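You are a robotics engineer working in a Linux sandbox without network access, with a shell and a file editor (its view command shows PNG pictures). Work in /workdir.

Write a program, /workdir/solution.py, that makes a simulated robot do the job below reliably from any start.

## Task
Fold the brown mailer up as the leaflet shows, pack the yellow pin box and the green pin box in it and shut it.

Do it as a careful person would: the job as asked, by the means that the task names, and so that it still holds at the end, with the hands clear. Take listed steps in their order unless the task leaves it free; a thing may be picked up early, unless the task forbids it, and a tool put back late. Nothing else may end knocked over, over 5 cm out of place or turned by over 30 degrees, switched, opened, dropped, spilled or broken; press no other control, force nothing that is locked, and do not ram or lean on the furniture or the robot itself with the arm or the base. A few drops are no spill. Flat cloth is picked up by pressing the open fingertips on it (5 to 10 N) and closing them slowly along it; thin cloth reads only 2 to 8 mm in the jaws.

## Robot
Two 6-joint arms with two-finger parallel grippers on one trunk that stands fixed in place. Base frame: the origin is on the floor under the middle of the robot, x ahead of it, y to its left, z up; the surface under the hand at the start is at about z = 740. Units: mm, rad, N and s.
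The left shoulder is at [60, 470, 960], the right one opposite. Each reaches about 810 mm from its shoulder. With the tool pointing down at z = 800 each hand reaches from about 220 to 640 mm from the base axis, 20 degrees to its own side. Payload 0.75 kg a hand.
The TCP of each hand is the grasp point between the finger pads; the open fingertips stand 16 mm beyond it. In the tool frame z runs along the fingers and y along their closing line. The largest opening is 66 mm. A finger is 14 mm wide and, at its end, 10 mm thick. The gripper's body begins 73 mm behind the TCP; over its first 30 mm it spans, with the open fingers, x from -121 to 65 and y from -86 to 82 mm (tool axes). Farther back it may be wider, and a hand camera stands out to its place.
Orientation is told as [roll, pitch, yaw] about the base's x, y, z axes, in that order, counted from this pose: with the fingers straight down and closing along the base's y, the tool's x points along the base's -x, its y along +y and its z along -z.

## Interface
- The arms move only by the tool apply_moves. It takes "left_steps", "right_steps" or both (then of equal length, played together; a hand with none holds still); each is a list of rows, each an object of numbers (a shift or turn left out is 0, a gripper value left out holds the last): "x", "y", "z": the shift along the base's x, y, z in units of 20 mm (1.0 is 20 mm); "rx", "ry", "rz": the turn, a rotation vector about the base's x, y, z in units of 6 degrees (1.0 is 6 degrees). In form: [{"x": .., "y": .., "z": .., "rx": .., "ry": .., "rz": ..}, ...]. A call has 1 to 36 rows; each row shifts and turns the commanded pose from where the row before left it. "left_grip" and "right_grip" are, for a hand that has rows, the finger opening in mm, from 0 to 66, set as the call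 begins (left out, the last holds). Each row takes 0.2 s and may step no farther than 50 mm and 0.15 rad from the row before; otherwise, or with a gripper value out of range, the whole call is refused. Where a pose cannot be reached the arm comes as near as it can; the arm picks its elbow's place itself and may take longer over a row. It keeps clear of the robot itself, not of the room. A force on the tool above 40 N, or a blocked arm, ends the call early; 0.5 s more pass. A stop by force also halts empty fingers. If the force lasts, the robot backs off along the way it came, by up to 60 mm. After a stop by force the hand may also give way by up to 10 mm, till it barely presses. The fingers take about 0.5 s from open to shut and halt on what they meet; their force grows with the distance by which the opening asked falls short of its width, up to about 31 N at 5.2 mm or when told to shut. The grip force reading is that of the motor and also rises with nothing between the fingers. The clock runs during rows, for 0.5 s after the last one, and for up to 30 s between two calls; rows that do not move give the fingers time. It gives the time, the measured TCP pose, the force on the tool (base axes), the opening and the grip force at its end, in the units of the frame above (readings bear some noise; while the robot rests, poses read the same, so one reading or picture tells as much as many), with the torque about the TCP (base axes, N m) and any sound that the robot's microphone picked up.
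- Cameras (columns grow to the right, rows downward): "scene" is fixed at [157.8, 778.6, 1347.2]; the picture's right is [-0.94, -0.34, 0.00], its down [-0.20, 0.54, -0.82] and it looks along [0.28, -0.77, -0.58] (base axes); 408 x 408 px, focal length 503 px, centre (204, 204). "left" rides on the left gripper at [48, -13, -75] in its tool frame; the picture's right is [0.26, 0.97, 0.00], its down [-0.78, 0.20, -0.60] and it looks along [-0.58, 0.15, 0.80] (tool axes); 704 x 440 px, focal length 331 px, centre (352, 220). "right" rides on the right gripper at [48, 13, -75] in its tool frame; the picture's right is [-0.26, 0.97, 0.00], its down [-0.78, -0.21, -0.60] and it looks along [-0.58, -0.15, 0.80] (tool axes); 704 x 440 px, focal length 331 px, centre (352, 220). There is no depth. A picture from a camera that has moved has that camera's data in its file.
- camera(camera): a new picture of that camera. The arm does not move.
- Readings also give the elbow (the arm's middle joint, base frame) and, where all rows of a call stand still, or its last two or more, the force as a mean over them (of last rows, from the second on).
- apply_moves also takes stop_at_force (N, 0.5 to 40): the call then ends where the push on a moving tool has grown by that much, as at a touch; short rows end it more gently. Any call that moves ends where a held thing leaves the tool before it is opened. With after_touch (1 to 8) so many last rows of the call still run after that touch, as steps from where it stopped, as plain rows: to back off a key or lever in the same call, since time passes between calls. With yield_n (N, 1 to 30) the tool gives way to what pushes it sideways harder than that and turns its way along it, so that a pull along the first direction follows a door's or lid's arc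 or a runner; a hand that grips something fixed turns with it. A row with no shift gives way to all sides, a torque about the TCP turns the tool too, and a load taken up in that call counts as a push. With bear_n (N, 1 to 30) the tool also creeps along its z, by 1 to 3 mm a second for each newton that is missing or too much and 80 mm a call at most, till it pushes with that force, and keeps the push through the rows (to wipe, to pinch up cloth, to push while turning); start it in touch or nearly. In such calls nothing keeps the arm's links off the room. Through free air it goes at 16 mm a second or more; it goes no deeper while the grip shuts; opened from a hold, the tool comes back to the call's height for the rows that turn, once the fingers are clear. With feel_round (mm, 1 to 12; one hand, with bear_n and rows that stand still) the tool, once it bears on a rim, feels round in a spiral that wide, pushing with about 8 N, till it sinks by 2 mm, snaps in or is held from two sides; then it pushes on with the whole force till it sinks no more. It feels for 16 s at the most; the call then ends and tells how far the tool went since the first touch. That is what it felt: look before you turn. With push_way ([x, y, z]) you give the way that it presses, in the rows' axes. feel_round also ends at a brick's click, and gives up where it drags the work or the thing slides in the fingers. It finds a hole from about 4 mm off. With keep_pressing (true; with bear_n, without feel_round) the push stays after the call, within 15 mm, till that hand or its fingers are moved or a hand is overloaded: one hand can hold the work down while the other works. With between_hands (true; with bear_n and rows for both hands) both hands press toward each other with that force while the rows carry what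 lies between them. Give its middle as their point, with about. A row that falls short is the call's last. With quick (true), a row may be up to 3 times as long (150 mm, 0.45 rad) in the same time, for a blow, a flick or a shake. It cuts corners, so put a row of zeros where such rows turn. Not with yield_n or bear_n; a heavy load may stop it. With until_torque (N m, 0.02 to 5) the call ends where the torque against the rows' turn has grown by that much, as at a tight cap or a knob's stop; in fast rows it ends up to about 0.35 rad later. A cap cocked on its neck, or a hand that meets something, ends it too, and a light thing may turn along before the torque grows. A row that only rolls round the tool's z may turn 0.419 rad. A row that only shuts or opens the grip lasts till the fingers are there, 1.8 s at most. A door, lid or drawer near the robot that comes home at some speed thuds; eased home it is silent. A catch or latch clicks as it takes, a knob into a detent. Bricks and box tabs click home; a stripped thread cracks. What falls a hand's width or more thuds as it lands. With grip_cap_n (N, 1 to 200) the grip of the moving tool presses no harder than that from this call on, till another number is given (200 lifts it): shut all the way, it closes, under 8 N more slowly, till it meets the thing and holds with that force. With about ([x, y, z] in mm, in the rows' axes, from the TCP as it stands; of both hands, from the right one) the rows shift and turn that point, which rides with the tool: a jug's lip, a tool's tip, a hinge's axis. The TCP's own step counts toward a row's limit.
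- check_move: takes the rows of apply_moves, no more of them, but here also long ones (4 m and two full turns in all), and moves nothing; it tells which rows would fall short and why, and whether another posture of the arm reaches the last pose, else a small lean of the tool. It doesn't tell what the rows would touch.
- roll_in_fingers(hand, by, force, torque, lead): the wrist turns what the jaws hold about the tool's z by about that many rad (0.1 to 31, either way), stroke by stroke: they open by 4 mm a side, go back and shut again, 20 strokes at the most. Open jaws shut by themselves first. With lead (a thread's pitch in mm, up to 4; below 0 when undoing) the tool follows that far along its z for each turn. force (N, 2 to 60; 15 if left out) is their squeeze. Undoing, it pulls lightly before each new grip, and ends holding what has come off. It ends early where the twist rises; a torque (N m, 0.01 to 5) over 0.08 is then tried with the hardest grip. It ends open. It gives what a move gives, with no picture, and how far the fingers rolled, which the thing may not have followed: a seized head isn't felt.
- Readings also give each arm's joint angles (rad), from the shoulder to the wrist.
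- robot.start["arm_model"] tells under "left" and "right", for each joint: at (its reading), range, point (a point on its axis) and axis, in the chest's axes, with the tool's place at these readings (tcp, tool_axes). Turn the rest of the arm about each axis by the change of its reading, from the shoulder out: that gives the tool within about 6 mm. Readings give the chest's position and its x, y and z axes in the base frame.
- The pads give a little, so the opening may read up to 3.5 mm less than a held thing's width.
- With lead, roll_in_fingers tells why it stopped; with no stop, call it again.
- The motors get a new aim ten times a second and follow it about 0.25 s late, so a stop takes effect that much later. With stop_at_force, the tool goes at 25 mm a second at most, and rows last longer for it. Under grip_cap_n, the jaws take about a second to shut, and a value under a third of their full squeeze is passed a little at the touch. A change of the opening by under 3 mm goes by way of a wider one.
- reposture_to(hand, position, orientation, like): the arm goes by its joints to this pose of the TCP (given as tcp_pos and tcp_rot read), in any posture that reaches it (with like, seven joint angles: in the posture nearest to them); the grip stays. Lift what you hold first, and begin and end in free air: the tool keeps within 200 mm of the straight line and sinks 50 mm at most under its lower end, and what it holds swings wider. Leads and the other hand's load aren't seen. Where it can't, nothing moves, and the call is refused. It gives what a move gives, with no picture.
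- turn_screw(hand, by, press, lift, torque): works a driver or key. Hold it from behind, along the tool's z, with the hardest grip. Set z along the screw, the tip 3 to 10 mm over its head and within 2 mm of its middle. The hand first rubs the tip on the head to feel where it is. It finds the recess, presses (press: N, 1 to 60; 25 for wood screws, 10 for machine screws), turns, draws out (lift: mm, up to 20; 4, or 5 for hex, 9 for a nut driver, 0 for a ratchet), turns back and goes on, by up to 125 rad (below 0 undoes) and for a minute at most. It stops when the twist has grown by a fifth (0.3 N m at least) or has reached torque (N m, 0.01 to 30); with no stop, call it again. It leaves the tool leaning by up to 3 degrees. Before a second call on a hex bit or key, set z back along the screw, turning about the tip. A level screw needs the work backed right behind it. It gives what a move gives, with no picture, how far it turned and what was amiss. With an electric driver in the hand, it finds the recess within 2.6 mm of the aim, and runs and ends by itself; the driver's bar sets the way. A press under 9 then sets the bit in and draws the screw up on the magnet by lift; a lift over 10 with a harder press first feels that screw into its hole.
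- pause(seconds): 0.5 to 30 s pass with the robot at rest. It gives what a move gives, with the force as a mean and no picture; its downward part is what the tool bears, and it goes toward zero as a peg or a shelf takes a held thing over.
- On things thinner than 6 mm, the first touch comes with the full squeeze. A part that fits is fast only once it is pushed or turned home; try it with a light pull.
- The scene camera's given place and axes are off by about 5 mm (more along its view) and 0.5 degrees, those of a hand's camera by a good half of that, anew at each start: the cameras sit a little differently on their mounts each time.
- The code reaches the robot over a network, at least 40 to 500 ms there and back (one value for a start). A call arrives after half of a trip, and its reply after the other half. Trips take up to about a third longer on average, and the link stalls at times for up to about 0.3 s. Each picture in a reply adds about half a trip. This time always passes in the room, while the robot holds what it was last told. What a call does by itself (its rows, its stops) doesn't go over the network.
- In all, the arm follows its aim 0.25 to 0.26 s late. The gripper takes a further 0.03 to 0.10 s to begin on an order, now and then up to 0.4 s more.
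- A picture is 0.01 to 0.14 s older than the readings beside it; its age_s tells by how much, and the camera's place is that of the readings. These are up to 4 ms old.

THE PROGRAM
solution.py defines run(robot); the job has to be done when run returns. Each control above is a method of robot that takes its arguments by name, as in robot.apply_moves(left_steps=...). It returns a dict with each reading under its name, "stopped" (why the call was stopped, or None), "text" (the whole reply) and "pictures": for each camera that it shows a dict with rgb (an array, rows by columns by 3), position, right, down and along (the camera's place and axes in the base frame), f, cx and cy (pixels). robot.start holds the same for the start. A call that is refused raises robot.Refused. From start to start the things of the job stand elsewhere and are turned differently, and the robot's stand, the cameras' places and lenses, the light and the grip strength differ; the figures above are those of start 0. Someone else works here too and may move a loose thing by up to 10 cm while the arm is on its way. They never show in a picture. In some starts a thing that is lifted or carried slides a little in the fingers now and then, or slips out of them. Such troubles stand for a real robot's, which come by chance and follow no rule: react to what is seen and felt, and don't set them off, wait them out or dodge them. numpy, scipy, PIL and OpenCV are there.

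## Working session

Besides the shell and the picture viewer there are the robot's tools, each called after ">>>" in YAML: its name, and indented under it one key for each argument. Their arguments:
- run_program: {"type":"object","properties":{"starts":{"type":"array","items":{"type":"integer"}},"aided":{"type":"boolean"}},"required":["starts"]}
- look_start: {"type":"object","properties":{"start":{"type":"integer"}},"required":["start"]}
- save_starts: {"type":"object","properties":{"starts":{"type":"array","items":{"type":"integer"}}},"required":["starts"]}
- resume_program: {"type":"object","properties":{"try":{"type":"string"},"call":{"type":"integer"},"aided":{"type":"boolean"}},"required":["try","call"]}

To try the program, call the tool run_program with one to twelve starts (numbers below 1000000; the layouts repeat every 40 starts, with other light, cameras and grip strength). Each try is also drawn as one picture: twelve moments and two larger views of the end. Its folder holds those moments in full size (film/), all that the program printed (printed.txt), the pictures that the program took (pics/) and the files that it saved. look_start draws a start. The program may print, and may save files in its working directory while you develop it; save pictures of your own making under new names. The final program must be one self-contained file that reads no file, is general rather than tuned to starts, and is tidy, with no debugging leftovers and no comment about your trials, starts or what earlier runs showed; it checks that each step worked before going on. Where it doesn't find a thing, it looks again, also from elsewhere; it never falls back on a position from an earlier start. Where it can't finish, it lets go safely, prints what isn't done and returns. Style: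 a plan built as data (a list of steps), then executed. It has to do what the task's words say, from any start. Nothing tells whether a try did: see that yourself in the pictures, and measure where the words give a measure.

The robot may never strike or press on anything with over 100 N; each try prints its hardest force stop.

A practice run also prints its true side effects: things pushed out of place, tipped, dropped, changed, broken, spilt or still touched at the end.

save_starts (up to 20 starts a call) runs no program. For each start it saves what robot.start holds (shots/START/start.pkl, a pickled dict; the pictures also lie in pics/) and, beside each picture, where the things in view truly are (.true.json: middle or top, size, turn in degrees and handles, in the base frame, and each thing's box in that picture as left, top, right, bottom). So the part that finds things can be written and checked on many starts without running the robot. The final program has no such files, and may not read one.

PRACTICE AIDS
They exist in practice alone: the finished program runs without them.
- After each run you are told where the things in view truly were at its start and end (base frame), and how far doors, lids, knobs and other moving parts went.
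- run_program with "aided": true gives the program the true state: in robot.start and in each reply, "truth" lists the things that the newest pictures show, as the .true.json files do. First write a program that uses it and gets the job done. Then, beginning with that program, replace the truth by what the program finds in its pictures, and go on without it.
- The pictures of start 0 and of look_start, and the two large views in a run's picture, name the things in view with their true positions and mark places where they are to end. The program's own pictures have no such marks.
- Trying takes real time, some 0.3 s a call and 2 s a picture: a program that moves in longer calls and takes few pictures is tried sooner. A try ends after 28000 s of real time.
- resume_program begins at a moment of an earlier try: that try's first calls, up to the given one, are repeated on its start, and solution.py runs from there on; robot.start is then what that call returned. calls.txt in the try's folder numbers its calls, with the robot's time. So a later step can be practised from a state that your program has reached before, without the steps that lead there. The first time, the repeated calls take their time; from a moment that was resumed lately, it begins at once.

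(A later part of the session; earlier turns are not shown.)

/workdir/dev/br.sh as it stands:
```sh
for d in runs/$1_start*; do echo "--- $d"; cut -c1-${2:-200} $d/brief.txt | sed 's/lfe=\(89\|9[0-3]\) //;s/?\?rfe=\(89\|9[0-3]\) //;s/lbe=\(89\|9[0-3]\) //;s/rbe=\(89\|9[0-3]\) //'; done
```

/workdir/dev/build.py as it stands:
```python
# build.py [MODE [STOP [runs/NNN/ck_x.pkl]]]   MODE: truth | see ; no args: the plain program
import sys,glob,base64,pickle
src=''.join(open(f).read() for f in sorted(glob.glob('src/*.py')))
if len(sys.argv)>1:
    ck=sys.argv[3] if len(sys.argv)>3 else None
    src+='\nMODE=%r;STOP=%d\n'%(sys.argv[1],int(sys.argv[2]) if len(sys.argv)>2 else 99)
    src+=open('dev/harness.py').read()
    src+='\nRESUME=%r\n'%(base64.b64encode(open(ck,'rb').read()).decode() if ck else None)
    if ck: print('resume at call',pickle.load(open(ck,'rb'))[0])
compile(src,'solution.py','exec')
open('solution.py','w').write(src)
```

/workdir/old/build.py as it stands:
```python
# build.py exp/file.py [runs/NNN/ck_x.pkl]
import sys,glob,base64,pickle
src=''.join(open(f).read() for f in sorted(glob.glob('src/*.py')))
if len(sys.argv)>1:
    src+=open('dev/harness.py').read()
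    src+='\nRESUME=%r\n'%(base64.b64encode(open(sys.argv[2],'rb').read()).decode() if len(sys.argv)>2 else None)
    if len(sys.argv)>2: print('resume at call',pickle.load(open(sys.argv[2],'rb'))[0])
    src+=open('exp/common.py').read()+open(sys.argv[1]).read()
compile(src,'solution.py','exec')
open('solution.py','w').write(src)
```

>>> run_program:
  starts: [33,34,35]
  aided: true

```text
start 33: the program ran to its end; ended at 629 s after 297 calls; force stops 0; side effects: none; picture: runs/070_start33/film.png
truly, at the start (base frame, mm): brown mailer middle [366.0, -154.0, 741.0], turned -80.0 degrees; yellow pin box middle [546.0, 186.0, 748.0], turned 77.0 degrees; brown mailer inside top [370.0, -153.0, 743.0], turned -80.0 degrees; green pin box middle [492.0, -433.0, 748.0], turned -90.0 degrees; brown mailer right inner wall middle [398.0, -333.0, 741.0], turned to -0.0 degrees (shut 90.0, open 0.0); brown mailer right wall top middle [392.0, -303.0, 741.0], turned to -0.0 degrees (shut 90.0, open 0.0); brown mailer right outer wall middle [387.0, -273.0, 741.0], turned to -0.0 degrees (shut 90.0, open 0.0); brown mailer left inner wall middle [335.0, 25.0, 741.0], turned to -0.0 degrees (shut 90.0, open 0.0); brown mailer right back ear middle [462.0, -251.0, 741.0], turned to 0.0 degrees (shut 90.0, open 0.0); brown mailer left wall top middle [340.0, -4.0, 741.0], turned to -0.0 degrees (shut 90.0, open 0.0); brown mailer left outer wall middle [345.0, -35.0, 741.0], turned to -0.0 degrees (shut 90.0, open 0.0); brown mailer left back ear middle [423.0, -30.0, 741.0], turned to 0.0 degrees (shut 90.0, open 0.0); brown mailer right front ear middle [309.0, -278.0, 741.0], turned to -0.0 degrees (shut 90.0, open 0.0); brown mailer right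 lid wing middle [538.0, -227.0, 741.0], turned to 0.0 degrees (shut 90.0, open 0.0); brown mailer left front ear middle [270.0, -57.0, 741.0], turned to -0.0 degrees (shut 90.0, open 0.0); brown mailer left lid wing middle [503.0, -26.0, 741.0], turned to 0.0 degrees (shut 90.0, open 0.0)
truly, at the end (base frame, mm): brown mailer middle [403.0, -26.0, 741.0], turned -88.0 degrees; yellow pin box middle [309.0, 235.0, 748.0], turned 0.0 degrees; green pin box middle [492.0, -433.0, 748.0], turned -90.0 degrees; brown mailer left lid wing middle [457.0, 77.0, 847.0], turned to -5.9 degrees (shut 90.0, open 0.0); brown mailer right lid wing middle [460.0, -127.0, 847.0], turned to 1.6 degrees (shut 90.0, open 0.0); brown mailer left wall top middle [401.0, 64.0, 797.0], turned to 79.2 degrees (shut 90.0, open 0.0); brown mailer right wall top middle [405.0, -116.0, 797.0], turned to 79.6 degrees (shut 90.0, open 0.0); brown mailer left outer wall middle [401.0, 67.0, 769.0], turned to 89.6 degrees (shut 90.0, open 0.0); brown mailer left front ear middle [372.0, 63.0, 768.0], turned to 89.4 degrees (shut 90.0, open 0.0); brown mailer left inner wall middle [401.0, 60.0, 771.0], turned to 99.9 degrees (shut 90.0, open 0.0); brown mailer left back ear middle [431.0, 65.0, 768.0], turned to 89.4 degrees (shut 90.0, open 0.0); brown mailer right outer wall middle [406.0, -120.0, 769.0], turned to 89.6 degrees (shut 90.0, open 0.0); brown mailer right front ear middle [376.0, -117.0, 768.0], turned to 89.4 degrees (shut 90.0, open 0.0); brown mailer right inner wall middle [405.0, -113.0, 771.0], turned to 99.6 degrees (shut 90.0, open 0.0); brown mailer right back ear middle [435.0, -116.0, 768.0], turned to 89.4 degrees (shut 90.0, open 0.0); brown mailer tuck flap middle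 [459.0, -25.0, 920.0], turned to 0.1 degrees (shut 90.0, open 0.0)
truly, parts that move: brown mailer right inner wall turns from 90 (shut) to 0 (open) degrees: -0 at the start, -0.1 to 114 on the way, 99.6 at the end; brown mailer right wall top turns from 90 (shut) to 0 (open) degrees: -0 at the start, -0 to 99.1 on the way, 79.6 at the end; brown mailer right outer wall turns from 90 (shut) to 0 (open) degrees: -0 at the start, -0.1 to 90.6 on the way, 89.6 at the end; brown mailer left inner wall turns from 90 (shut) to 0 (open) degrees: -0 at the start, -0 to 112.8 on the way, 99.9 at the end; brown mailer right back ear turns from 90 (shut) to 0 (open) degrees: 0 at the start, -39.1 to 172 on the way, 89.4 at the end; brown mailer left wall top turns from 90 (shut) to 0 (open) degrees: -0 at the start, -0.4 to 99.1 on the way, 79.2 at the end; brown mailer left outer wall turns from 90 (shut) to 0 (open) degrees: -0 at the start, -0.1 to 90.5 on the way, 89.6 at the end; brown mailer left back ear turns from 90 (shut) to 0 (open) degrees: 0 at the start, -43.4 to 172 on the way, 89.4 at the end
DONE

start 34: the program ran to its end; ended at 593 s after 320 calls; force stops 0; side effects: none; picture: runs/070_start34/film.png
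truly, at the start (base frame, mm): brown mailer middle [325.0, -43.0, 741.0], turned -88.0 degrees; yellow pin box middle [302.0, 317.0, 748.0], turned 8.0 degrees; brown mailer inside top [329.0, -43.0, 743.0], turned -88.0 degrees; green pin box middle [406.0, -289.0, 748.0], turned -116.0 degrees; brown mailer left outer wall middle [321.0, 78.0, 741.0], turned to -0.0 degrees (shut 90.0, open 0.0); brown mailer left wall top middle [320.0, 109.0, 741.0], turned to -0.0 degrees (shut 90.0, open 0.0); brown mailer left inner wall middle [319.0, 139.0, 741.0], turned to -0.0 degrees (shut 90.0, open 0.0); brown mailer left back ear middle [398.0, 72.0, 741.0], turned to 0.0 degrees (shut 90.0, open 0.0); brown mailer left front ear middle [243.0, 67.0, 741.0], turned to -0.0 degrees (shut 90.0, open 0.0); brown mailer left lid wing middle [478.0, 64.0, 741.0], turned to 0.0 degrees (shut 90.0, open 0.0); brown mailer right wall top middle [330.0, -195.0, 741.0], turned to -0.0 degrees (shut 90.0, open 0.0); brown mailer right outer wall middle [329.0, -164.0, 741.0], turned to -0.0 degrees (shut 90.0, open 0.0); brown mailer back wall middle [404.0, -40.0, 741.0], turned to -0.0 degrees (shut 90.0, open 0.0); brown mailer right inner wall middle [331.0, -225.0, 741.0], turned to -0.0 degrees (shut 90.0, open 0.0); brown mailer right front ear middle [251.0, -158.0, 741.0], turned to -0.0 degrees (shut 90.0, open 0.0); brown mailer front wall middle [246.0, -46.0, 741.0], turned to 0.0 degrees (shut 90.0, open 0.0)
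truly, at the end (base frame, mm): brown mailer middle [408.0, -17.0, 741.0], turned -89.0 degrees; yellow pin box middle [302.0, 317.0, 748.0], turned 8.0 degrees; brown mailer inside top [412.0, -17.0, 743.0], turned -89.0 degrees; green pin box middle [314.0, -297.0, 748.0], turned -179.0 degrees; brown mailer left lid wing middle [463.0, 86.0, 847.0], turned to -3.2 degrees (shut 90.0, open 0.0); brown mailer right lid wing middle [466.0, -118.0, 847.0], turned to 3.6 degrees (shut 90.0, open 0.0); brown mailer left wall top middle [405.0, 73.0, 797.0], turned to 80.6 degrees (shut 90.0, open 0.0); brown mailer right wall top middle [410.0, -108.0, 797.0], turned to 79.2 degrees (shut 90.0, open 0.0); brown mailer left outer wall middle [405.0, 76.0, 769.0], turned to 89.6 degrees (shut 90.0, open 0.0); brown mailer left front ear middle [376.0, 72.0, 768.0], turned to 89.4 degrees (shut 90.0, open 0.0); brown mailer left inner wall middle [405.0, 69.0, 771.0], turned to 98.5 degrees (shut 90.0, open 0.0); brown mailer right outer wall middle [410.0, -111.0, 769.0], turned to 89.6 degrees (shut 90.0, open 0.0); brown mailer right front ear middle [381.0, -108.0, 768.0], turned to 89.4 degrees (shut 90.0, open 0.0); brown mailer left back ear middle [435.0, 73.0, 768.0], turned to 89.4 degrees (shut 90.0, open 0.0); brown mailer right inner wall middle [410.0, -104.0, 771.0], turned to 99.9 degrees (shut 90.0, open 0.0); brown mailer right back ear middle [440.0, -107.0, 768.0], turned to 89.4 degrees (shut 90.0, open 0.0)
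truly, parts that move: brown mailer left outer wall turns from 90 (shut) to 0 (open) degrees: -0 at the start, -0.1 to 90.5 on the way, 89.6 at the end; brown mailer left wall top turns from 90 (shut) to 0 (open) degrees: -0 at the start, -0 to 99.1 on the way, 80.6 at the end; brown mailer left inner wall turns from 90 (shut) to 0 (open) degrees: -0 at the start, -0 to 113.9 on the way, 98.5 at the end; brown mailer left back ear turns from 90 (shut) to 0 (open) degrees: 0 at the start, -40.1 to 172 on the way, 89.4 at the end; brown mailer left front ear turns from 90 (shut) to 0 (open) degrees: -0 at the start, -33.9 to 172 on the way, 89.4 at the end; brown mailer left lid wing turns from 90 (shut) to 0 (open) degrees: 0 at the start, -20.8 to 0.2 on the way, -3.2 at the end; brown mailer right wall top turns from 90 (shut) to 0 (open) degrees: -0 at the start, -0 to 99.3 on the way, 79.2 at the end; brown mailer right outer wall turns from 90 (shut) to 0 (open) degrees: -0 at the start, -0.1 to 90.5 on the way, 89.6 at the end
DONE

start 35: the program ran to its end; ended at 514 s after 300 calls; force stops 0; side effects: none; picture: runs/070_start35/film.png
truly, at the start (base frame, mm): brown mailer middle [353.0, -51.0, 741.0], turned -125.0 degrees; yellow pin box middle [325.0, 360.0, 748.0], turned 158.0 degrees; brown mailer inside top [356.0, -54.0, 743.0], turned -125.0 degrees; green pin box middle [317.0, -284.0, 748.0], turned 34.0 degrees; brown mailer right back ear middle [351.0, -188.0, 741.0], turned to 0.0 degrees (shut 90.0, open 0.0); brown mailer right lid wing middle [421.0, -225.0, 741.0], turned to 0.0 degrees (shut 90.0, open 0.0); brown mailer right outer wall middle [282.0, -150.0, 741.0], turned to -0.0 degrees (shut 90.0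, open 0.0); brown mailer right wall top middle [265.0, -175.0, 741.0], turned to -0.0 degrees (shut 90.0, open 0.0); brown mailer back wall middle [417.0, -97.0, 741.0], turned to -0.0 degrees (shut 90.0, open 0.0); brown mailer right inner wall middle [247.0, -199.0, 741.0], turned to -0.0 degrees (shut 90.0, open 0.0); brown mailer lid middle [480.0, -142.0, 741.0], turned to -0.0 degrees (shut 90.0, open 0.0); brown mailer tuck flap middle [540.0, -185.0, 741.0], turned to -0.0 degrees (shut 90.0, open 0.0); brown mailer right front ear middle [224.0, -98.0, 741.0], turned to -0.0 degrees (shut 90.0, open 0.0); brown mailer left front ear middle [354.0, 85.0, 741.0], turned to -0.0 degrees (shut 90.0, open 0.0); brown mailer front wall middle [288.0, -6.0, 741.0], turned to 0.0 degrees (shut 90.0, open 0.0); brown mailer left wall top middle [441.0, 73.0, 741.0], turned to -0.0 degrees (shut 90.0, open 0.0)
truly, at the end (base frame, mm): brown mailer middle [413.0, -26.0, 741.0], turned -89.0 degrees; yellow pin box middle [325.0, 360.0, 748.0], turned 158.0 degrees; green pin box middle [312.0, -297.0, 748.0], turned 1.0 degrees; brown mailer left lid wing middle [464.0, 76.0, 847.0], turned to -6.1 degrees (shut 90.0, open 0.0); brown mailer right lid wing middle [465.0, -127.0, 847.0], turned to 1.2 degrees (shut 90.0, open 0.0); brown mailer left wall top middle [412.0, 64.0, 797.0], turned to 79.7 degrees (shut 90.0, open 0.0); brown mailer right wall top middle [415.0, -116.0, 797.0], turned to 79.2 degrees (shut 90.0, open 0.0); brown mailer left outer wall middle [412.0, 67.0, 769.0], turned to 89.6 degrees (shut 90.0, open 0.0); brown mailer left front ear middle [383.0, 63.0, 768.0], turned to 89.4 degrees (shut 90.0, open 0.0); brown mailer left inner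 wall middle [412.0, 60.0, 771.0], turned to 99.4 degrees (shut 90.0, open 0.0); brown mailer right outer wall middle [415.0, -120.0, 769.0], turned to 89.6 degrees (shut 90.0, open 0.0); brown mailer right front ear middle [385.0, -117.0, 768.0], turned to 89.4 degrees (shut 90.0, open 0.0); brown mailer left back ear middle [441.0, 64.0, 768.0], turned to 89.4 degrees (shut 90.0, open 0.0); brown mailer right inner wall middle [415.0, -113.0, 771.0], turned to 100.0 degrees (shut 90.0, open 0.0); brown mailer right back ear middle [444.0, -116.0, 768.0], turned to 89.5 degrees (shut 90.0, open 0.0); brown mailer tuck flap middle [462.0, -25.0, 920.0], turned to 0.1 degrees (shut 90.0, open 0.0)
truly, parts that move: brown mailer right back ear turns from 90 (shut) to 0 (open) degrees: 0 at the start, -39 to 172 on the way, 89.5 at the end; brown mailer right lid wing turns from 90 (shut) to 0 (open) degrees: 0 at the start, -32.9 to 59.9 on the way, 1.2 at the end; brown mailer right outer wall turns from 90 (shut) to 0 (open) degrees: -0 at the start, -0.1 to 90.6 on the way, 89.6 at the end; brown mailer right wall top turns from 90 (shut) to 0 (open) degrees: -0 at the start, -0 to 99.1 on the way, 79.2 at the end; brown mailer back wall turns from 90 (shut) to 0 (open) degrees: -0 at the start, -0 to 150.6 on the way, 90.1 at the end; brown mailer right inner wall turns from 90 (shut) to 0 (open) degrees: -0 at the start, -0.1 to 115.2 on the way, 100 at the end; brown mailer lid turns from 90 (shut) to 0 (open) degrees: -0 at the start, -19 to 6.6 on the way, 1.2 at the end; brown mailer tuck flap turns from 90 (shut) to 0 (open) degrees: -0 at the start, -0 to 0.1 on the way, 0.1 at the end
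DONE
```

```bash
cd /workdir && bash dev/br.sh 070 170; for s in 33 34 35; do echo; grep  "catch_flap\|press_side\|nudge\|HEARD" runs/070_start$s/log.txt | grep -v "press_side_home:143[1-4]" | sed -E 's/\??(lfe|rfe|lbe|rbe|lw|rw)=-?[0-9]+ //g;s/ M=.*//' | cut -c1-150 | sed -n '/catch_flap/,$p'; done
```

```text
--- runs/070_start33
#98 fit err (1.9,3.2) 0.6 q0.73 
#98 fit err (2.0,3.3) 0.6 q0.72 
#249 fit err (-0.9,-0.2) 0.5 q0.92 ro:91/51 ri:47/65
10 right side wall in #271 t576 x2 ?F=90 ?B=88 ro=90 rt=80 ri=100 lw=-6 rw=2 M=(403,-27,741)/1/0
--- runs/070_start34
#255 fit err (-2.1,-0.8) -0.5 q0.97 rt:65/47
#259 fit err (-1.6,1.5) -0.9 q0.95 rt:65/47
#265 fit err (-2.4,0.0) -0.8 q0.97 rt:65/47
#269 fit err (-1.8,1.9) -1.0 q0.95 rt:65/47
10 right side wall in #291 t543 x2 ?F=89 ?B=89 ?L=-3 ro=90 rt=79 ri=100 lw=-3 rw=4 M=(409,-19,741)/1/0
--- runs/070_start35
10 right side wall in #275 t473 x2 ?F=90 ?B=90 ?L=2 ro=90 rt=79 ri=100 lw=-6 M=(412,-27,741)/0/0

#254 catch_flap:1419 R(-24,-187,48) e(-2,1,0) F(3,-1,5) w50 | F=90 B=88 ro=51 rt=47 ri=65
#255 catch_flap:1420 R(-21,-82,50) e(1,-4,-2) F(-9,-15,5) w50 | F=90 B=88 ro=90 rt=54 ri=64
#256 catch_flap:1421 R(-21,-80,42) e(1,0,0) F(-11,-12,2) w40 | F=90 B=88 ro=84 rt=58 ri=67
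#261 press_side_home:1435 R(-21,-92,16) e(1,-2,0) F(10,9,-7) w9 | F=90 B=88 ro=90 rt=66 ri=114
#262 press_side_home:1439 R(-22,-92,16) e(0,-2,-1) F(-7,-11,5) w9 | F=90 B=88 ro=90 rt=66 ri=114
#263 press_side_home:1439 R(-21,-92,14) e(1,-2,-1) F(-9,-13,9) w9 | F=90 B=88 ro=90 rt=77 ri=103
#264 HEARD click
#264 press_side_home:1439 R(-21,-92,14) e(1,-2,0) F(2,-3,12) w9 | F=90 B=88 ro=90 rt=80 ri=100
#265 press_side_home:1440 R(-25,-90,7) e(-3,0,-6) F(1,2,5) w27 | F=90 B=88 ro=90 rt=80 ri=100
#266 press_side_home:1447 R(-23,-149,111) e(-1,1,1) F(12,9,-4) w27 | F=90 B=88 ro=90 rt=80 ri=100
#288 press_side_home:1435 L(-16,93,19) e(6,3,3) F(10,-7,-4) w9 | F=90 ?B=88 lo=90 lt=67 li=113 ro=90 rt=80 ri=100
#289 press_side_home:1439 L(-18,94,19) e(4,4,-0) F(-4,12,4) w9 | F=90 ?B=88 lo=90 lt=68 li=112 ro=90 rt=80 ri=100
#290 HEARD click
#290 press_side_home:1439 L(-18,93,16) e(4,4,-1) F(8,-3,10) w9 | F=90 ?B=88 lo=90 lt=80 li=101 ro=90 rt=80 ri=100
#291 press_side_home:1440 L(-27,91,9) e(-5,2,-8) F(2,-2,4) w26 | F=90 B=88 lo=90 lt=79 li=100 ro=90 rt=80 ri=100
#292 press_side_home:1447 L(-23,147,110) e(-1,-3,-0) F(12,-12,-4) w26 | F=90 B=88 lo=90 lt=79 li=100 ro=90 rt=80 ri=100

#274 catch_flap:1419 R(-24,-188,48) e(-2,0,0) F(3,0,6) w50 | F=90 B=89 ?L=-3 ro=52 rt=47 ri=64
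#275 catch_flap:1420 R(-21,-83,50) e(1,-5,-2) F(-8,-18,6) w51 | F=90 B=89 ?L=-3 ro=90 rt=55 ri=64
#276 catch_flap:1421 R(-23,-80,42) e(-1,0,-0) F(-9,-13,4) w40 | F=90 B=89 ?L=-3 ro=85 rt=58 ri=66
#281 press_side_home:1435 R(-21,-92,15) e(1,-2,-1) F(5,6,-1) w9 | F=90 B=89 ?L=-3 ro=90 rt=63 ri=116
#282 press_side_home:1439 R(-21,-92,15) e(1,-2,-1) F(-3,-8,10) w9 | F=89 B=89 ?L=-3 ro=90 rt=68 ri=111
#283 press_side_home:1439 R(-21,-92,14) e(1,-2,-0) F(-2,-9,12) w10 | F=89 B=89 ?L=-3 ro=90 rt=76 ri=104
#284 HEARD click
#284 press_side_home:1439 R(-22,-92,12) e(0,-2,-1) F(-4,-8,11) w10 | F=89 B=89 ?L=-3 ro=90 rt=80 ri=101
#285 press_side_home:1440 R(-25,-90,6) e(-3,0,-6) F(0,-2,5) w26 | F=89 B=89 ?L=-3 ro=90 rt=79 ri=100
#286 press_side_home:1447 R(-23,-148,109) e(-1,2,-1) F(11,10,-3) w26 | F=89 B=89 ?L=-3 ro=90 rt=79 ri=100
#307 press_side_home:1435 L(-19,91,18) e(3,1,2) F(8,-9,-9) w9 | F=90 ?B=89 ?L=-4 lo=90 lt=66 li=114 ro=90 rt=79 ri=100
#308 press_side_home:1439 L(-20,91,18) e(2,1,0) F(-10,15,5) w9 | F=90 ?B=89 ?L=-4 lo=90 lt=66 li=114 ro=90 rt=79 ri=100
#309 press_side_home:1439 L(-20,91,16) e(2,2,-0) F(-3,9,10) w9 | F=90 ?B=89 ?L=-4 lo=90 lt=78 li=102 ro=90 rt=79 ri=100
#310 press_side_home:1440 L(-26,91,9) e(-4,2,-8) F(-2,2,5) w26 | F=90 B=89 ?L=-4 lo=90 lt=78 li=101 ro=90 rt=79 ri=100
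#311 press_side_home:1442 L(-21,88,73) e(1,-2,1) F(0,-1,-7) w26 | F=90 ?B=89 ?L=-4 lo=90 lt=78 li=101 ro=90 rt=79 ri=100
#312 press_side_home:1443 L(-24,90,61) e(-2,0,-1) F(-4,5,5) w0 | F=90 ?B=89 ?L=-4 lo=90 lt=79 li=100 ro=90 rt=79 ri=100
#313 HEARD click
#313 press_side_home:1443 L(-21,87,62) e(1,-2,-0) F(-11,15,2) w0 | F=90 ?B=89 ?L=-4 lo=90 lt=81 li=98 ro=90 rt=79 ri=100
#314 press_side_home:1443 L(-22,89,63) e(0,0,1) F(13,-18,-5) w0 | F=90 ?B=89 ?L=-4 lo=90 lt=81 li=98 ro=90 rt=79 ri=100
#315 press_side_home:1447 L(-23,149,110) e(-1,-1,0) F(11,-11,-4) w0 | F=90 B=89 ?L=-4 lo=90 lt=81 li=98 ro=90 rt=79 ri=100

#257 catch_flap:1419 R(-22,-190,47) e(0,-2,-1) F(3,0,4) w50 | F=90 B=91 ?L=2 ro=51 rt=47 ri=64
#258 catch_flap:1420 R(-22,-82,51) e(0,-4,-1) F(-10,-16,4) w51 | F=90 B=91 ?L=2 ro=90 rt=53 ri=64
#259 catch_flap:1421 R(-22,-79,41) e(0,1,-1) F(-13,-16,2) w40 | F=90 B=90 ?L=2 ro=86 rt=57 ri=66
#264 press_side_home:1435 R(-20,-91,17) e(2,-1,1) F(11,11,-1) w9 | F=90 B=90 ?L=2 ro=90 rt=65 ri=115
#265 press_side_home:1439 R(-20,-91,17) e(2,-2,0) F(7,3,0) w9 | F=90 B=90 ?L=2 ro=90 rt=65 ri=115
#266 press_side_home:1439 R(-20,-91,15) e(2,-2,0) F(3,-2,11) w9 | F=90 B=90 ?L=2 ro=90 rt=74 ri=107
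#267 press_side_home:1439 R(-20,-91,14) e(2,-2,1) F(-3,-8,13) w9 | F=90 B=90 ?L=2 ro=90 rt=80 ri=101
#268 HEARD click
#268 press_side_home:1439 R(-20,-91,14) e(2,-1,2) F(0,-5,15) w10 | F=90 B=90 ?L=2 ro=90 rt=80 ri=101
#269 press_side_home:1440 R(-19,-91,14) e(3,-2,2) F(6,7,1) w26 | F=90 B=90 ?L=2 ro=90 rt=79 ri=100
#270 press_side_home:1447 R(-24,-149,110) e(-2,1,-0) F(14,11,-4) w26 | F=90 B=90 ?L=2 ro=90 rt=79 ri=100
#291 press_side_home:1435 L(-20,91,17) e(2,1,1) F(4,0,-8) w9 | F=90 ?B=90 lo=90 lt=66 li=113 ro=90 rt=79 ri=100
#292 press_side_home:1439 L(-21,92,16) e(1,2,-1) F(-10,16,8) w9 | F=90 ?B=90 lo=90 lt=68 li=112 ro=90 rt=79 ri=100
#293 HEARD click
#293 press_side_home:1439 L(-21,91,14) e(1,2,-1) F(-5,10,10) w10 | F=90 ?B=90 lo=90 lt=80 li=100 ro=90 rt=79 ri=100
#294 press_side_home:1440 L(-26,90,9) e(-4,1,-7) F(-3,5,5) w26 | F=90 ?B=90 lo=90 lt=80 li=99 ro=90 rt=79 ri=100
#295 press_side_home:1447 L(-24,148,110) e(-2,-2,-0) F(13,-11,-4) w26 | F=90 B=90 lo=90 lt=80 li=99 ro=90 rt=79 ri=100
```

```bash
cd /workdir && python dev/build.py see
```

```text
(no output)
```

>>> run_program:
  starts: [27,70,71,72,73,74,75,36,37,39,0]
  aided: true

```text
start 27: the program ran to its end; ended at 695 s after 401 calls; force stops 0; side effects: none; picture: runs/071_start27/film.png
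truly, at the start (base frame, mm): brown mailer middle [308.0, -68.0, 741.0], turned -76.0 degrees; yellow pin box middle [293.0, 218.0, 748.0], turned -110.0 degrees; brown mailer inside top [312.0, -67.0, 743.0], turned -76.0 degrees; green pin box middle [298.0, -450.0, 748.0], turned -105.0 degrees; brown mailer left back ear middle [355.0, 60.0, 741.0], turned to 0.0 degrees (shut 90.0, open 0.0); brown mailer left outer wall middle [278.0, 49.0, 741.0], turned to -0.0 degrees (shut 90.0, open 0.0); brown mailer left wall top middle [270.0, 79.0, 741.0], turned to -0.0 degrees (shut 90.0, open 0.0); brown mailer left lid wing middle [435.0, 70.0, 741.0], turned to 0.0 degrees (shut 90.0, open 0.0); brown mailer left inner wall middle [263.0, 108.0, 741.0], turned to -0.0 degrees (shut 90.0, open 0.0); brown mailer back wall middle [385.0, -48.0, 741.0], turned to -0.0 degrees (shut 90.0, open 0.0); brown mailer lid middle [460.0, -29.0, 741.0], turned to -0.0 degrees (shut 90.0, open 0.0); brown mailer left front ear middle [205.0, 22.0, 741.0], turned to -0.0 degrees (shut 90.0, open 0.0); brown mailer right inner wall middle [354.0, -244.0, 741.0], turned to -0.0 degrees (shut 90.0, open 0.0); brown mailer right wall top middle [346.0, -215.0, 741.0], turned to -0.0 degrees (shut 90.0, open 0.0); brown mailer right outer wall middle [338.0, -185.0, 741.0], turned to -0.0 degrees (shut 90.0, open 0.0); brown mailer front wall middle [232.0, -87.0, 741.0], turned to 0.0 degrees (shut 90.0, open 0.0)
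truly, at the end (base frame, mm): brown mailer middle [353.0, -21.0, 741.0], turned -91.0 degrees; brown mailer left wall top middle [355.0, 69.0, 797.0], turned to 81.1 degrees (shut 90.0, open 0.0); brown mailer right wall top middle [350.0, -111.0, 797.0], turned to 79.7 degrees (shut 90.0, open 0.0); brown mailer left outer wall middle [355.0, 73.0, 769.0], turned to 89.6 degrees (shut 90.0, open 0.0); brown mailer right outer wall middle [350.0, -114.0, 769.0], turned to 89.6 degrees (shut 90.0, open 0.0); brown mailer left inner wall middle [355.0, 66.0, 771.0], turned to 98.1 degrees (shut 90.0, open 0.0); brown mailer left lid wing middle [355.0, 58.0, 776.0], turned to 99.5 degrees (shut 90.0, open 0.0); brown mailer right inner wall middle [350.0, -107.0, 771.0], turned to 99.5 degrees (shut 90.0, open 0.0); brown mailer right lid wing middle [351.0, -100.0, 776.0], turned to 99.2 degrees (shut 90.0, open 0.0); brown mailer lid middle [353.0, -21.0, 796.0], turned to 89.7 degrees (shut 90.0, open 0.0); brown mailer front wall middle [301.0, -20.0, 769.0], turned to 89.0 degrees (shut 90.0, open 0.0); brown mailer back wall middle [403.0, -22.0, 769.0], turned to 91.4 degrees (shut 90.0, open 0.0); leaflet middle [704.0, -117.0, 873.0], turned -90.0 degrees
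truly, parts that move: brown mailer left back ear turns from 90 (shut) to 0 (open) degrees: 0 at the start, -34.3 to 172 on the way, 89.5 at the end; brown mailer left outer wall turns from 90 (shut) to 0 (open) degrees: -0 at the start, -0.1 to 90.5 on the way, 89.6 at the end; brown mailer left wall top turns from 90 (shut) to 0 (open) degrees: -0 at the start, -0.1 to 99.1 on the way, 81.1 at the end; brown mailer left lid wing turns from 90 (shut) to 0 (open) degrees: 0 at the start, -17.2 to 172 on the way, 99.5 at the end; brown mailer left inner wall turns from 90 (shut) to 0 (open) degrees: -0 at the start, -0 to 111.9 on the way, 98.1 at the end; brown mailer back wall turns from 90 (shut) to 0 (open) degrees: -0 at the start, -0 to 147.4 on the way, 91.4 at the end; brown mailer lid turns from 90 (shut) to 0 (open) degrees: -0 at the start, -17.9 to 89.7 on the way, 89.7 at the end; brown mailer left front ear turns from 90 (shut) to 0 (open) degrees: -0 at the start, -30.5 to 172 on the way, 89.4 at the end
DONE

start 70: the program ran to its end; ended at 815 s after 389 calls; force stops 0; side effects: none; picture: runs/071_start70/film.png
truly, at the start (base frame, mm): brown mailer middle [360.0, -201.0, 741.0], turned -89.0 degrees; yellow pin box middle [359.0, 126.0, 748.0], turned -45.0 degrees; brown mailer inside top [364.0, -201.0, 743.0], turned -89.0 degrees; green pin box middle [558.0, -383.0, 748.0], turned 25.0 degrees; brown mailer left inner wall middle [357.0, -20.0, 741.0], turned to -0.0 degrees (shut 90.0, open 0.0); brown mailer left wall top middle [358.0, -50.0, 741.0], turned to -0.0 degrees (shut 90.0, open 0.0); brown mailer left outer wall middle [358.0, -80.0, 741.0], turned to -0.0 degrees (shut 90.0, open 0.0);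 brown mailer left front ear middle [281.0, -90.0, 741.0], turned to -0.0 degrees (shut 90.0, open 0.0); brown mailer left back ear middle [436.0, -88.0, 741.0], turned to 0.0 degrees (shut 90.0, open 0.0); brown mailer left lid wing middle [516.0, -97.0, 741.0], turned to 0.0 degrees (shut 90.0, open 0.0); brown mailer front wall middle [282.0, -203.0, 741.0], turned to 0.0 degrees (shut 90.0, open 0.0); brown mailer back wall middle [439.0, -200.0, 741.0], turned to -0.0 degrees (shut 90.0, open 0.0); brown mailer right front ear middle [285.0, -315.0, 741.0], turned to -0.0 degrees (shut 90.0, open 0.0); brown mailer right inner wall middle [363.0, -383.0, 741.0], turned to -0.0 degrees (shut 90.0, open 0.0); brown mailer right wall top middle [363.0, -353.0, 741.0], turned to -0.0 degrees (shut 90.0, open 0.0); brown mailer right outer wall middle [362.0, -322.0, 741.0], turned to -0.0 degrees (shut 90.0, open 0.0)
truly, at the end (base frame, mm): brown mailer middle [344.0, -11.0, 741.0], turned -86.0 degrees; brown mailer left wall top middle [338.0, 79.0, 797.0], turned to 80.7 degrees (shut 90.0, open 0.0); brown mailer right wall top middle [350.0, -101.0, 797.0], turned to 79.6 degrees (shut 90.0, open 0.0); brown mailer left outer wall middle [338.0, 82.0, 769.0], turned to 89.6 degrees (shut 90.0, open 0.0); brown mailer right outer wall middle [350.0, -104.0, 769.0], turned to 89.6 degrees (shut 90.0, open 0.0); brown mailer left inner wall middle [339.0, 75.0, 771.0], turned to 98.4 degrees (shut 90.0, open 0.0); brown mailer right inner wall middle [350.0, -97.0, 771.0], turned to 99.6 degrees (shut 90.0, open 0.0); brown mailer lid middle [345.0, -11.0, 795.0], turned to 90.1 degrees (shut 90.0, open 0.0); brown mailer tuck flap middle [295.0, -14.0, 770.0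], turned to 89.5 degrees (shut 90.0, open 0.0); brown mailer front wall middle [292.0, -15.0, 769.0], turned to 89.0 degrees (shut 90.0, open 0.0); brown mailer back wall middle [395.0, -8.0, 769.0], turned to 91.4 degrees (shut 90.0, open 0.0); leaflet middle [744.0, -100.0, 873.0], turned -88.0 degrees
truly, parts that move: brown mailer left inner wall turns from 90 (shut) to 0 (open) degrees: -0 at the start, -0 to 113.8 on the way, 98.4 at the end; brown mailer left wall top turns from 90 (shut) to 0 (open) degrees: -0 at the start, -0 to 98.8 on the way, 80.7 at the end; brown mailer left outer wall turns from 90 (shut) to 0 (open) degrees: -0 at the start, -0.1 to 90.5 on the way, 89.6 at the end; brown mailer left front ear turns from 90 (shut) to 0 (open) degrees: -0 at the start, -37.5 to 172 on the way, 89.4 at the end; brown mailer left back ear turns from 90 (shut) to 0 (open) degrees: 0 at the start, -40.3 to 172 on the way, 89.5 at the end; brown mailer left lid wing turns from 90 (shut) to 0 (open) degrees: 0 at the start, -16.2 to 172 on the way, 100.2 at the end; brown mailer front wall turns from 90 (shut) to 0 (open) degrees: 0 at the start, 0 to 148.4 on the way, 89 at the end; brown mailer back wall turns from 90 (shut) to 0 (open) degrees: -0 at the start, -0 to 149.7 on the way, 91.4 at the end
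DONE

start 71: the program ran to its end; ended at 778 s after 391 calls; force stops 0; side effects: none; picture: runs/071_start71/film.png
truly, at the start (base frame, mm): brown mailer middle [350.0, -130.0, 741.0], turned -85.0 degrees; yellow pin box middle [526.0, 174.0, 748.0], turned 174.0 degrees; green pin box middle [360.0, -459.0, 748.0], turned 51.0 degrees; brown mailer left outer wall middle [340.0, -9.0, 741.0], turned to -0.0 degrees (shut 90.0, open 0.0); brown mailer left wall top middle [337.0, 22.0, 741.0], turned to -0.0 degrees (shut 90.0, open 0.0); brown mailer left inner wall middle [335.0, 51.0, 741.0], turned to -0.0 degrees (shut 90.0, open 0.0); brown mailer left back ear middle [418.0, -12.0, 741.0], turned to 0.0 degrees (shut 90.0, open 0.0); brown mailer back wall middle [428.0, -124.0, 741.0], turned to -0.0 degrees (shut 90.0, open 0.0); brown mailer left lid wing middle [498.0, -16.0, 741.0], turned to 0.0 degrees (shut 90.0, open 0.0); brown mailer front wall middle [271.0, -136.0, 741.0], turned to 0.0 degrees (shut 90.0, open 0.0); brown mailer lid middle [505.0, -117.0, 741.0], turned to -0.0 degrees (shut 90.0, open 0.0); brown mailer right inner wall middle [364.0, -311.0, 741.0], turned to -0.0 degrees (shut 90.0, open 0.0); brown mailer right wall top middle [362.0, -281.0, 741.0], turned to -0.0 degrees (shut 90.0, open 0.0); brown mailer right outer wall middle [359.0, -250.0, 741.0], turned to -0.0 degrees (shut 90.0, open 0.0); brown mailer right back ear middle [436.0, -236.0, 741.0], turned to 0.0 degrees (shut 90.0, open 0.0); brown mailer right front ear middle [281.0, -248.0, 741.0], turned to -0.0 degrees (shut 90.0, open 0.0)
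truly, at the end (base frame, mm): brown mailer middle [344.0, -25.0, 741.0], turned -86.0 degrees; brown mailer right wall top middle [350.0, -115.0, 797.0], turned to 79.2 degrees (shut 90.0, open 0.0); brown mailer left wall top middle [338.0, 65.0, 797.0], turned to 80.6 degrees (shut 90.0, open 0.0); brown mailer right outer wall middle [350.0, -119.0, 769.0], turned to 89.6 degrees (shut 90.0, open 0.0); brown mailer left outer wall middle [338.0, 68.0, 769.0], turned to 89.6 degrees (shut 90.0, open 0.0); brown mailer right inner wall middle [350.0, -111.0, 771.0], turned to 99.9 degrees (shut 90.0, open 0.0); brown mailer left inner wall middle [338.0, 61.0, 771.0], turned to 98.5 degrees (shut 90.0, open 0.0); brown mailer lid middle [344.0, -25.0, 795.0], turned to 90.0 degrees (shut 90.0, open 0.0); brown mailer tuck flap middle [295.0, -29.0, 770.0], turned to 89.5 degrees (shut 90.0, open 0.0); brown mailer front wall middle [292.0, -29.0, 769.0], turned to 89.0 degrees (shut 90.0, open 0.0); brown mailer back wall middle [395.0, -22.0, 769.0], turned to 91.4 degrees (shut 90.0, open 0.0); leaflet middle [750.0, -206.0, 873.0], turned -89.0 degrees
truly, parts that move: brown mailer left outer wall turns from 90 (shut) to 0 (open) degrees: -0 at the start, -0.2 to 90.6 on the way, 89.6 at the end; brown mailer left wall top turns from 90 (shut) to 0 (open) degrees: -0 at the start, -0.5 to 98.6 on the way, 80.6 at the end; brown mailer left inner wall turns from 90 (shut) to 0 (open) degrees: -0 at the start, -0 to 112.7 on the way, 98.5 at the end; brown mailer left back ear turns from 90 (shut) to 0 (open) degrees: 0 at the start, -32.6 to 172 on the way, 89.5 at the end; brown mailer back wall turns from 90 (shut) to 0 (open) degrees: -0 at the start,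 -0 to 147 on the way, 91.4 at the end; brown mailer left lid wing turns from 90 (shut) to 0 (open) degrees: 0 at the start, -12.1 to 172 on the way, 100.7 at the end; brown mailer front wall turns from 90 (shut) to 0 (open) degrees: 0 at the start, 0 to 149.8 on the way, 89 at the end; brown mailer lid turns from 90 (shut) to 0 (open) degrees: -0 at the start, -13.2 to 90 on the way, 90 at the end
DONE

start 72: the program ran to its end; ended at 848 s after 434 calls; force stops 0; side effects: none; picture: runs/071_start72/film.png
truly, at the start (base frame, mm): brown mailer middle [306.0, -8.0, 741.0], turned -83.0 degrees; yellow pin box middle [402.0, 306.0, 748.0], turned -156.0 degrees; brown mailer inside top [310.0, -7.0, 743.0], turned -83.0 degrees; green pin box middle [453.0, -224.0, 748.0], turned 82.0 degrees; brown mailer left wall top middle [287.0, 143.0, 741.0], turned to -0.0 degrees (shut 90.0, open 0.0); brown mailer left outer wall middle [291.0, 112.0, 741.0], turned to -0.0 degrees (shut 90.0, open 0.0); brown mailer left back ear middle [369.0, 113.0, 741.0], turned to 0.0 degrees (shut 90.0, open 0.0); brown mailer left inner wall middle [283.0, 173.0, 741.0], turned to -0.0 degrees (shut 90.0, open 0.0); brown mailer left lid wing middle [449.0, 113.0, 741.0], turned to 0.0 degrees (shut 90.0, open 0.0); brown mailer back wall middle [384.0, 2.0, 741.0], turned to -0.0 degrees (shut 90.0, open 0.0); brown mailer right outer wall middle [320.0, -128.0, 741.0], turned to -0.0 degrees (shut 90.0, open 0.0); brown mailer right wall top middle [324.0, -158.0, 741.0], turned to -0.0 degrees (shut 90.0, open 0.0); brown mailer lid middle [461.0, 11.0, 741.0], turned to -0.0 degrees (shut 90.0, open 0.0); brown mailer front wall middle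 [227.0, -17.0, 741.0], turned to 0.0 degrees (shut 90.0, open 0.0); brown mailer right back ear middle [396.0, -110.0, 741.0], turned to 0.0 degrees (shut 90.0, open 0.0); brown mailer right inner wall middle [328.0, -188.0, 741.0], turned to -0.0 degrees (shut 90.0, open 0.0)
truly, at the end (base frame, mm): brown mailer middle [355.0, -21.0, 741.0], turned -86.0 degrees; brown mailer left wall top middle [349.0, 69.0, 797.0], turned to 79.4 degrees (shut 90.0, open 0.0); brown mailer right wall top middle [362.0, -111.0, 797.0], turned to 79.2 degrees (shut 90.0, open 0.0); brown mailer left outer wall middle [348.0, 73.0, 769.0], turned to 89.6 degrees (shut 90.0, open 0.0); brown mailer right outer wall middle [362.0, -114.0, 769.0], turned to 89.6 degrees (shut 90.0, open 0.0); brown mailer left inner wall middle [349.0, 66.0, 771.0], turned to 99.7 degrees (shut 90.0, open 0.0); brown mailer right inner wall middle [362.0, -107.0, 771.0], turned to 99.9 degrees (shut 90.0, open 0.0); brown mailer lid middle [356.0, -21.0, 795.0], turned to 90.2 degrees (shut 90.0, open 0.0); brown mailer tuck flap middle [307.0, -24.0, 770.0], turned to 89.3 degrees (shut 90.0, open 0.0); brown mailer front wall middle [304.0, -25.0, 769.0], turned to 89.0 degrees (shut 90.0, open 0.0); brown mailer back wall middle [406.0, -17.0, 769.0], turned to 91.4 degrees (shut 90.0, open 0.0); leaflet middle [701.0, 21.0, 873.0], turned -90.0 degrees
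truly, parts that move: brown mailer left wall top turns from 90 (shut) to 0 (open) degrees: -0 at the start, -0.2 to 99.3 on the way, 79.4 at the end; brown mailer left outer wall turns from 90 (shut) to 0 (open) degrees: -0 at the start, -0.1 to 90.5 on the way, 89.6 at the end; brown mailer left back ear turns from 90 (shut) to 0 (open) degrees: 0 at the start, -36.4 to 172 on the way, 89.5 at the end; brown mailer left inner wall turns from 90 (shut) to 0 (open) degrees: -0 at the start, -0 to 114.4 on the way, 99.7 at the end; brown mailer left lid wing turns from 90 (shut) to 0 (open) degrees: 0 at the start, -31.3 to 172 on the way, 100.1 at the end; brown mailer back wall turns from 90 (shut) to 0 (open) degrees: -0 at the start, -0 to 148.8 on the way, 91.4 at the end; brown mailer right outer wall turns from 90 (shut) to 0 (open) degrees: -0 at the start, -0.1 to 90.5 on the way, 89.6 at the end; brown mailer right wall top turns from 90 (shut) to 0 (open) degrees: -0 at the start, -0 to 98.5 on the way, 79.2 at the end
DONE

start 73: the program ran to its end; ended at 788 s after 462 calls; force stops 0; side effects: none; picture: runs/071_start73/film.png
truly, at the start (base frame, mm): brown mailer middle [366.0, -154.0, 741.0], turned -80.0 degrees; yellow pin box middle [547.0, 185.0, 748.0], turned 77.0 degrees; brown mailer inside top [370.0, -153.0, 743.0], turned -80.0 degrees; green pin box middle [492.0, -433.0, 748.0], turned -90.0 degrees; brown mailer right front ear middle [309.0, -278.0, 741.0], turned to -0.0 degrees (shut 90.0, open 0.0); brown mailer right wall top middle [392.0, -304.0, 741.0], turned to -0.0 degrees (shut 90.0, open 0.0); brown mailer right outer wall middle [387.0, -273.0, 741.0], turned to -0.0 degrees (shut 90.0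, open 0.0); brown mailer right inner wall middle [397.0, -333.0, 741.0], turned to -0.0 degrees (shut 90.0, open 0.0); brown mailer left inner wall middle [335.0, 25.0, 741.0], turned to -0.0 degrees (shut 90.0, open 0.0); brown mailer left wall top middle [340.0, -4.0, 741.0], turned to -0.0 degrees (shut 90.0, open 0.0); brown mailer left outer wall middle [345.0, -35.0, 741.0], turned to -0.0 degrees (shut 90.0, open 0.0); brown mailer front wall middle [289.0, -168.0, 741.0], turned to 0.0 degrees (shut 90.0, open 0.0); brown mailer left back ear middle [423.0, -30.0, 741.0], turned to 0.0 degrees (shut 90.0, open 0.0); brown mailer right back ear middle [462.0, -251.0, 741.0], turned to 0.0 degrees (shut 90.0, open 0.0); brown mailer left front ear middle [270.0, -57.0, 741.0], turned to -0.0 degrees (shut 90.0, open 0.0); brown mailer left lid wing middle [503.0, -26.0, 741.0], turned to 0.0 degrees (shut 90.0, open 0.0)
truly, at the end (base frame, mm): brown mailer middle [353.0, -22.0, 741.0], turned -85.0 degrees; brown mailer right wall top middle [360.0, -112.0, 797.0], turned to 79.3 degrees (shut 90.0, open 0.0); brown mailer left wall top middle [345.0, 68.0, 797.0], turned to 80.2 degrees (shut 90.0, open 0.0); brown mailer right outer wall middle [361.0, -115.0, 769.0], turned to 89.6 degrees (shut 90.0, open 0.0); brown mailer left outer wall middle [345.0, 71.0, 769.0], turned to 89.6 degrees (shut 90.0, open 0.0); brown mailer right inner wall middle [360.0, -108.0, 771.0], turned to 99.8 degrees (shut 90.0, open 0.0); brown mailer left inner wall middle [346.0, 64.0, 771.0], turned to 98.9 degrees (shut 90.0, open 0.0); brown mailer lid middle [353.0, -22.0, 794.0], turned to 91.3 degrees (shut 90.0, open 0.0); brown mailer front wall middle [301.0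, -26.0, 769.0], turned to 89.0 degrees (shut 90.0, open 0.0); brown mailer tuck flap middle [304.0, -26.0, 768.0], turned to 88.3 degrees (shut 90.0, open 0.0); brown mailer back wall middle [404.0, -18.0, 769.0], turned to 91.4 degrees (shut 90.0, open 0.0); leaflet middle [753.0, -133.0, 873.0], turned -94.0 degrees
truly, parts that move: brown mailer right front ear turns from 90 (shut) to 0 (open) degrees: -0 at the start, -21.4 to 172 on the way, 89.4 at the end; brown mailer right wall top turns from 90 (shut) to 0 (open) degrees: -0 at the start, -0 to 98.8 on the way, 79.3 at the end; brown mailer right outer wall turns from 90 (shut) to 0 (open) degrees: -0 at the start, -0.1 to 90.5 on the way, 89.6 at the end; brown mailer right inner wall turns from 90 (shut) to 0 (open) degrees: -0 at the start, -0 to 117.9 on the way, 99.8 at the end; brown mailer left inner wall turns from 90 (shut) to 0 (open) degrees: -0 at the start, -0 to 114.5 on the way, 98.9 at the end; brown mailer left wall top turns from 90 (shut) to 0 (open) degrees: -0 at the start, -0.5 to 99.2 on the way, 80.2 at the end; brown mailer left outer wall turns from 90 (shut) to 0 (open) degrees: -0 at the start, -0.1 to 90.5 on the way, 89.6 at the end; brown mailer front wall turns from 90 (shut) to 0 (open) degrees: 0 at the start, 0 to 143.9 on the way, 89 at the end
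DONE

start 74: the program ran to its end; ended at 697 s after 391 calls; force stops 0; side effects: none; picture: runs/071_start74/film.png
truly, at the start (base frame, mm): brown mailer middle [325.0, -43.0, 741.0], turned -88.0 degrees; yellow pin box middle [302.0, 317.0, 748.0], turned 8.0 degrees; brown mailer inside top [329.0, -43.0, 743.0], turned -88.0 degrees; green pin box middle [406.0, -289.0, 748.0], turned -116.0 degrees; brown mailer left wall top middle [320.0, 109.0, 741.0], turned to -0.0 degrees (shut 90.0, open 0.0); brown mailer left outer wall middle [321.0, 78.0, 741.0], turned to -0.0 degrees (shut 90.0, open 0.0); brown mailer left inner wall middle [319.0, 139.0, 741.0], turned to -0.0 degrees (shut 90.0, open 0.0); brown mailer left back ear middle [398.0, 72.0, 741.0], turned to 0.0 degrees (shut 90.0, open 0.0); brown mailer right outer wall middle [329.0, -164.0, 741.0], turned to -0.0 degrees (shut 90.0, open 0.0); brown mailer right wall top middle [330.0, -195.0, 741.0], turned to -0.0 degrees (shut 90.0, open 0.0); brown mailer left front ear middle [243.0, 67.0, 741.0], turned to -0.0 degrees (shut 90.0, open 0.0); brown mailer right front ear middle [251.0, -158.0, 741.0], turned to -0.0 degrees (shut 90.0, open 0.0); brown mailer right inner wall middle [331.0, -225.0, 741.0], turned to -0.0 degrees (shut 90.0, open 0.0); brown mailer right back ear middle [406.0, -153.0, 741.0], turned to 0.0 degrees (shut 90.0, open 0.0); brown mailer left lid wing middle [478.0, 64.0, 741.0], turned to 0.0 degrees (shut 90.0, open 0.0); brown mailer back wall middle [404.0, -40.0, 741.0], turned to -0.0 degrees (shut 90.0, open 0.0)
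truly, at the end (base frame, mm): brown mailer middle [349.0, -21.0, 741.0], turned -89.0 degrees; brown mailer left wall top middle [347.0, 69.0, 797.0], turned to 79.3 degrees (shut 90.0, open 0.0); brown mailer right wall top middle [351.0, -111.0, 797.0], turned to 79.8 degrees (shut 90.0, open 0.0); brown mailer left outer wall middle [347.0, 73.0, 769.0], turned to 89.6 degrees (shut 90.0, open 0.0); brown mailer right outer wall middle [351.0, -114.0, 769.0], turned to 89.6 degrees (shut 90.0, open 0.0); brown mailer left inner wall middle [347.0, 66.0, 771.0], turned to 99.8 degrees (shut 90.0, open 0.0); brown mailer right inner wall middle [351.0, -107.0, 771.0], turned to 99.3 degrees (shut 90.0, open 0.0); brown mailer lid middle [349.0, -21.0, 795.0], turned to 90.1 degrees (shut 90.0, open 0.0); brown mailer front wall middle [297.0, -22.0, 769.0], turned to 89.0 degrees (shut 90.0, open 0.0); brown mailer back wall middle [399.0, -20.0, 769.0], turned to 91.4 degrees (shut 90.0, open 0.0); leaflet middle [706.0, -128.0, 873.0], turned -91.0 degrees
truly, parts that move: brown mailer left wall top turns from 90 (shut) to 0 (open) degrees: -0 at the start, -0 to 99.3 on the way, 79.3 at the end; brown mailer left outer wall turns from 90 (shut) to 0 (open) degrees: -0 at the start, -0.1 to 90.5 on the way, 89.6 at the end; brown mailer left inner wall turns from 90 (shut) to 0 (open) degrees: -0 at the start, -0 to 115.1 on the way, 99.8 at the end; brown mailer left back ear turns from 90 (shut) to 0 (open) degrees: 0 at the start, -35.8 to 172 on the way, 89.5 at the end; brown mailer right outer wall turns from 90 (shut) to 0 (open) degrees: -0 at the start, -0.1 to 90.5 on the way, 89.6 at the end; brown mailer right wall top turns from 90 (shut) to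 0 (open) degrees: -0 at the start, -0 to 99.2 on the way, 79.8 at the end; brown mailer left front ear turns from 90 (shut) to 0 (open) degrees: -0 at the start, -43 to 172 on the way, 89.4 at the end; brown mailer right front ear turns from 90 (shut) to 0 (open) degrees: -0 at the start, -29.7 to 172 on the way, 89.4 at the end
DONE

start 75: the program ran to its end; ended at 739 s after 430 calls; force stops 0; side effects: none; picture: runs/071_start75/film.png
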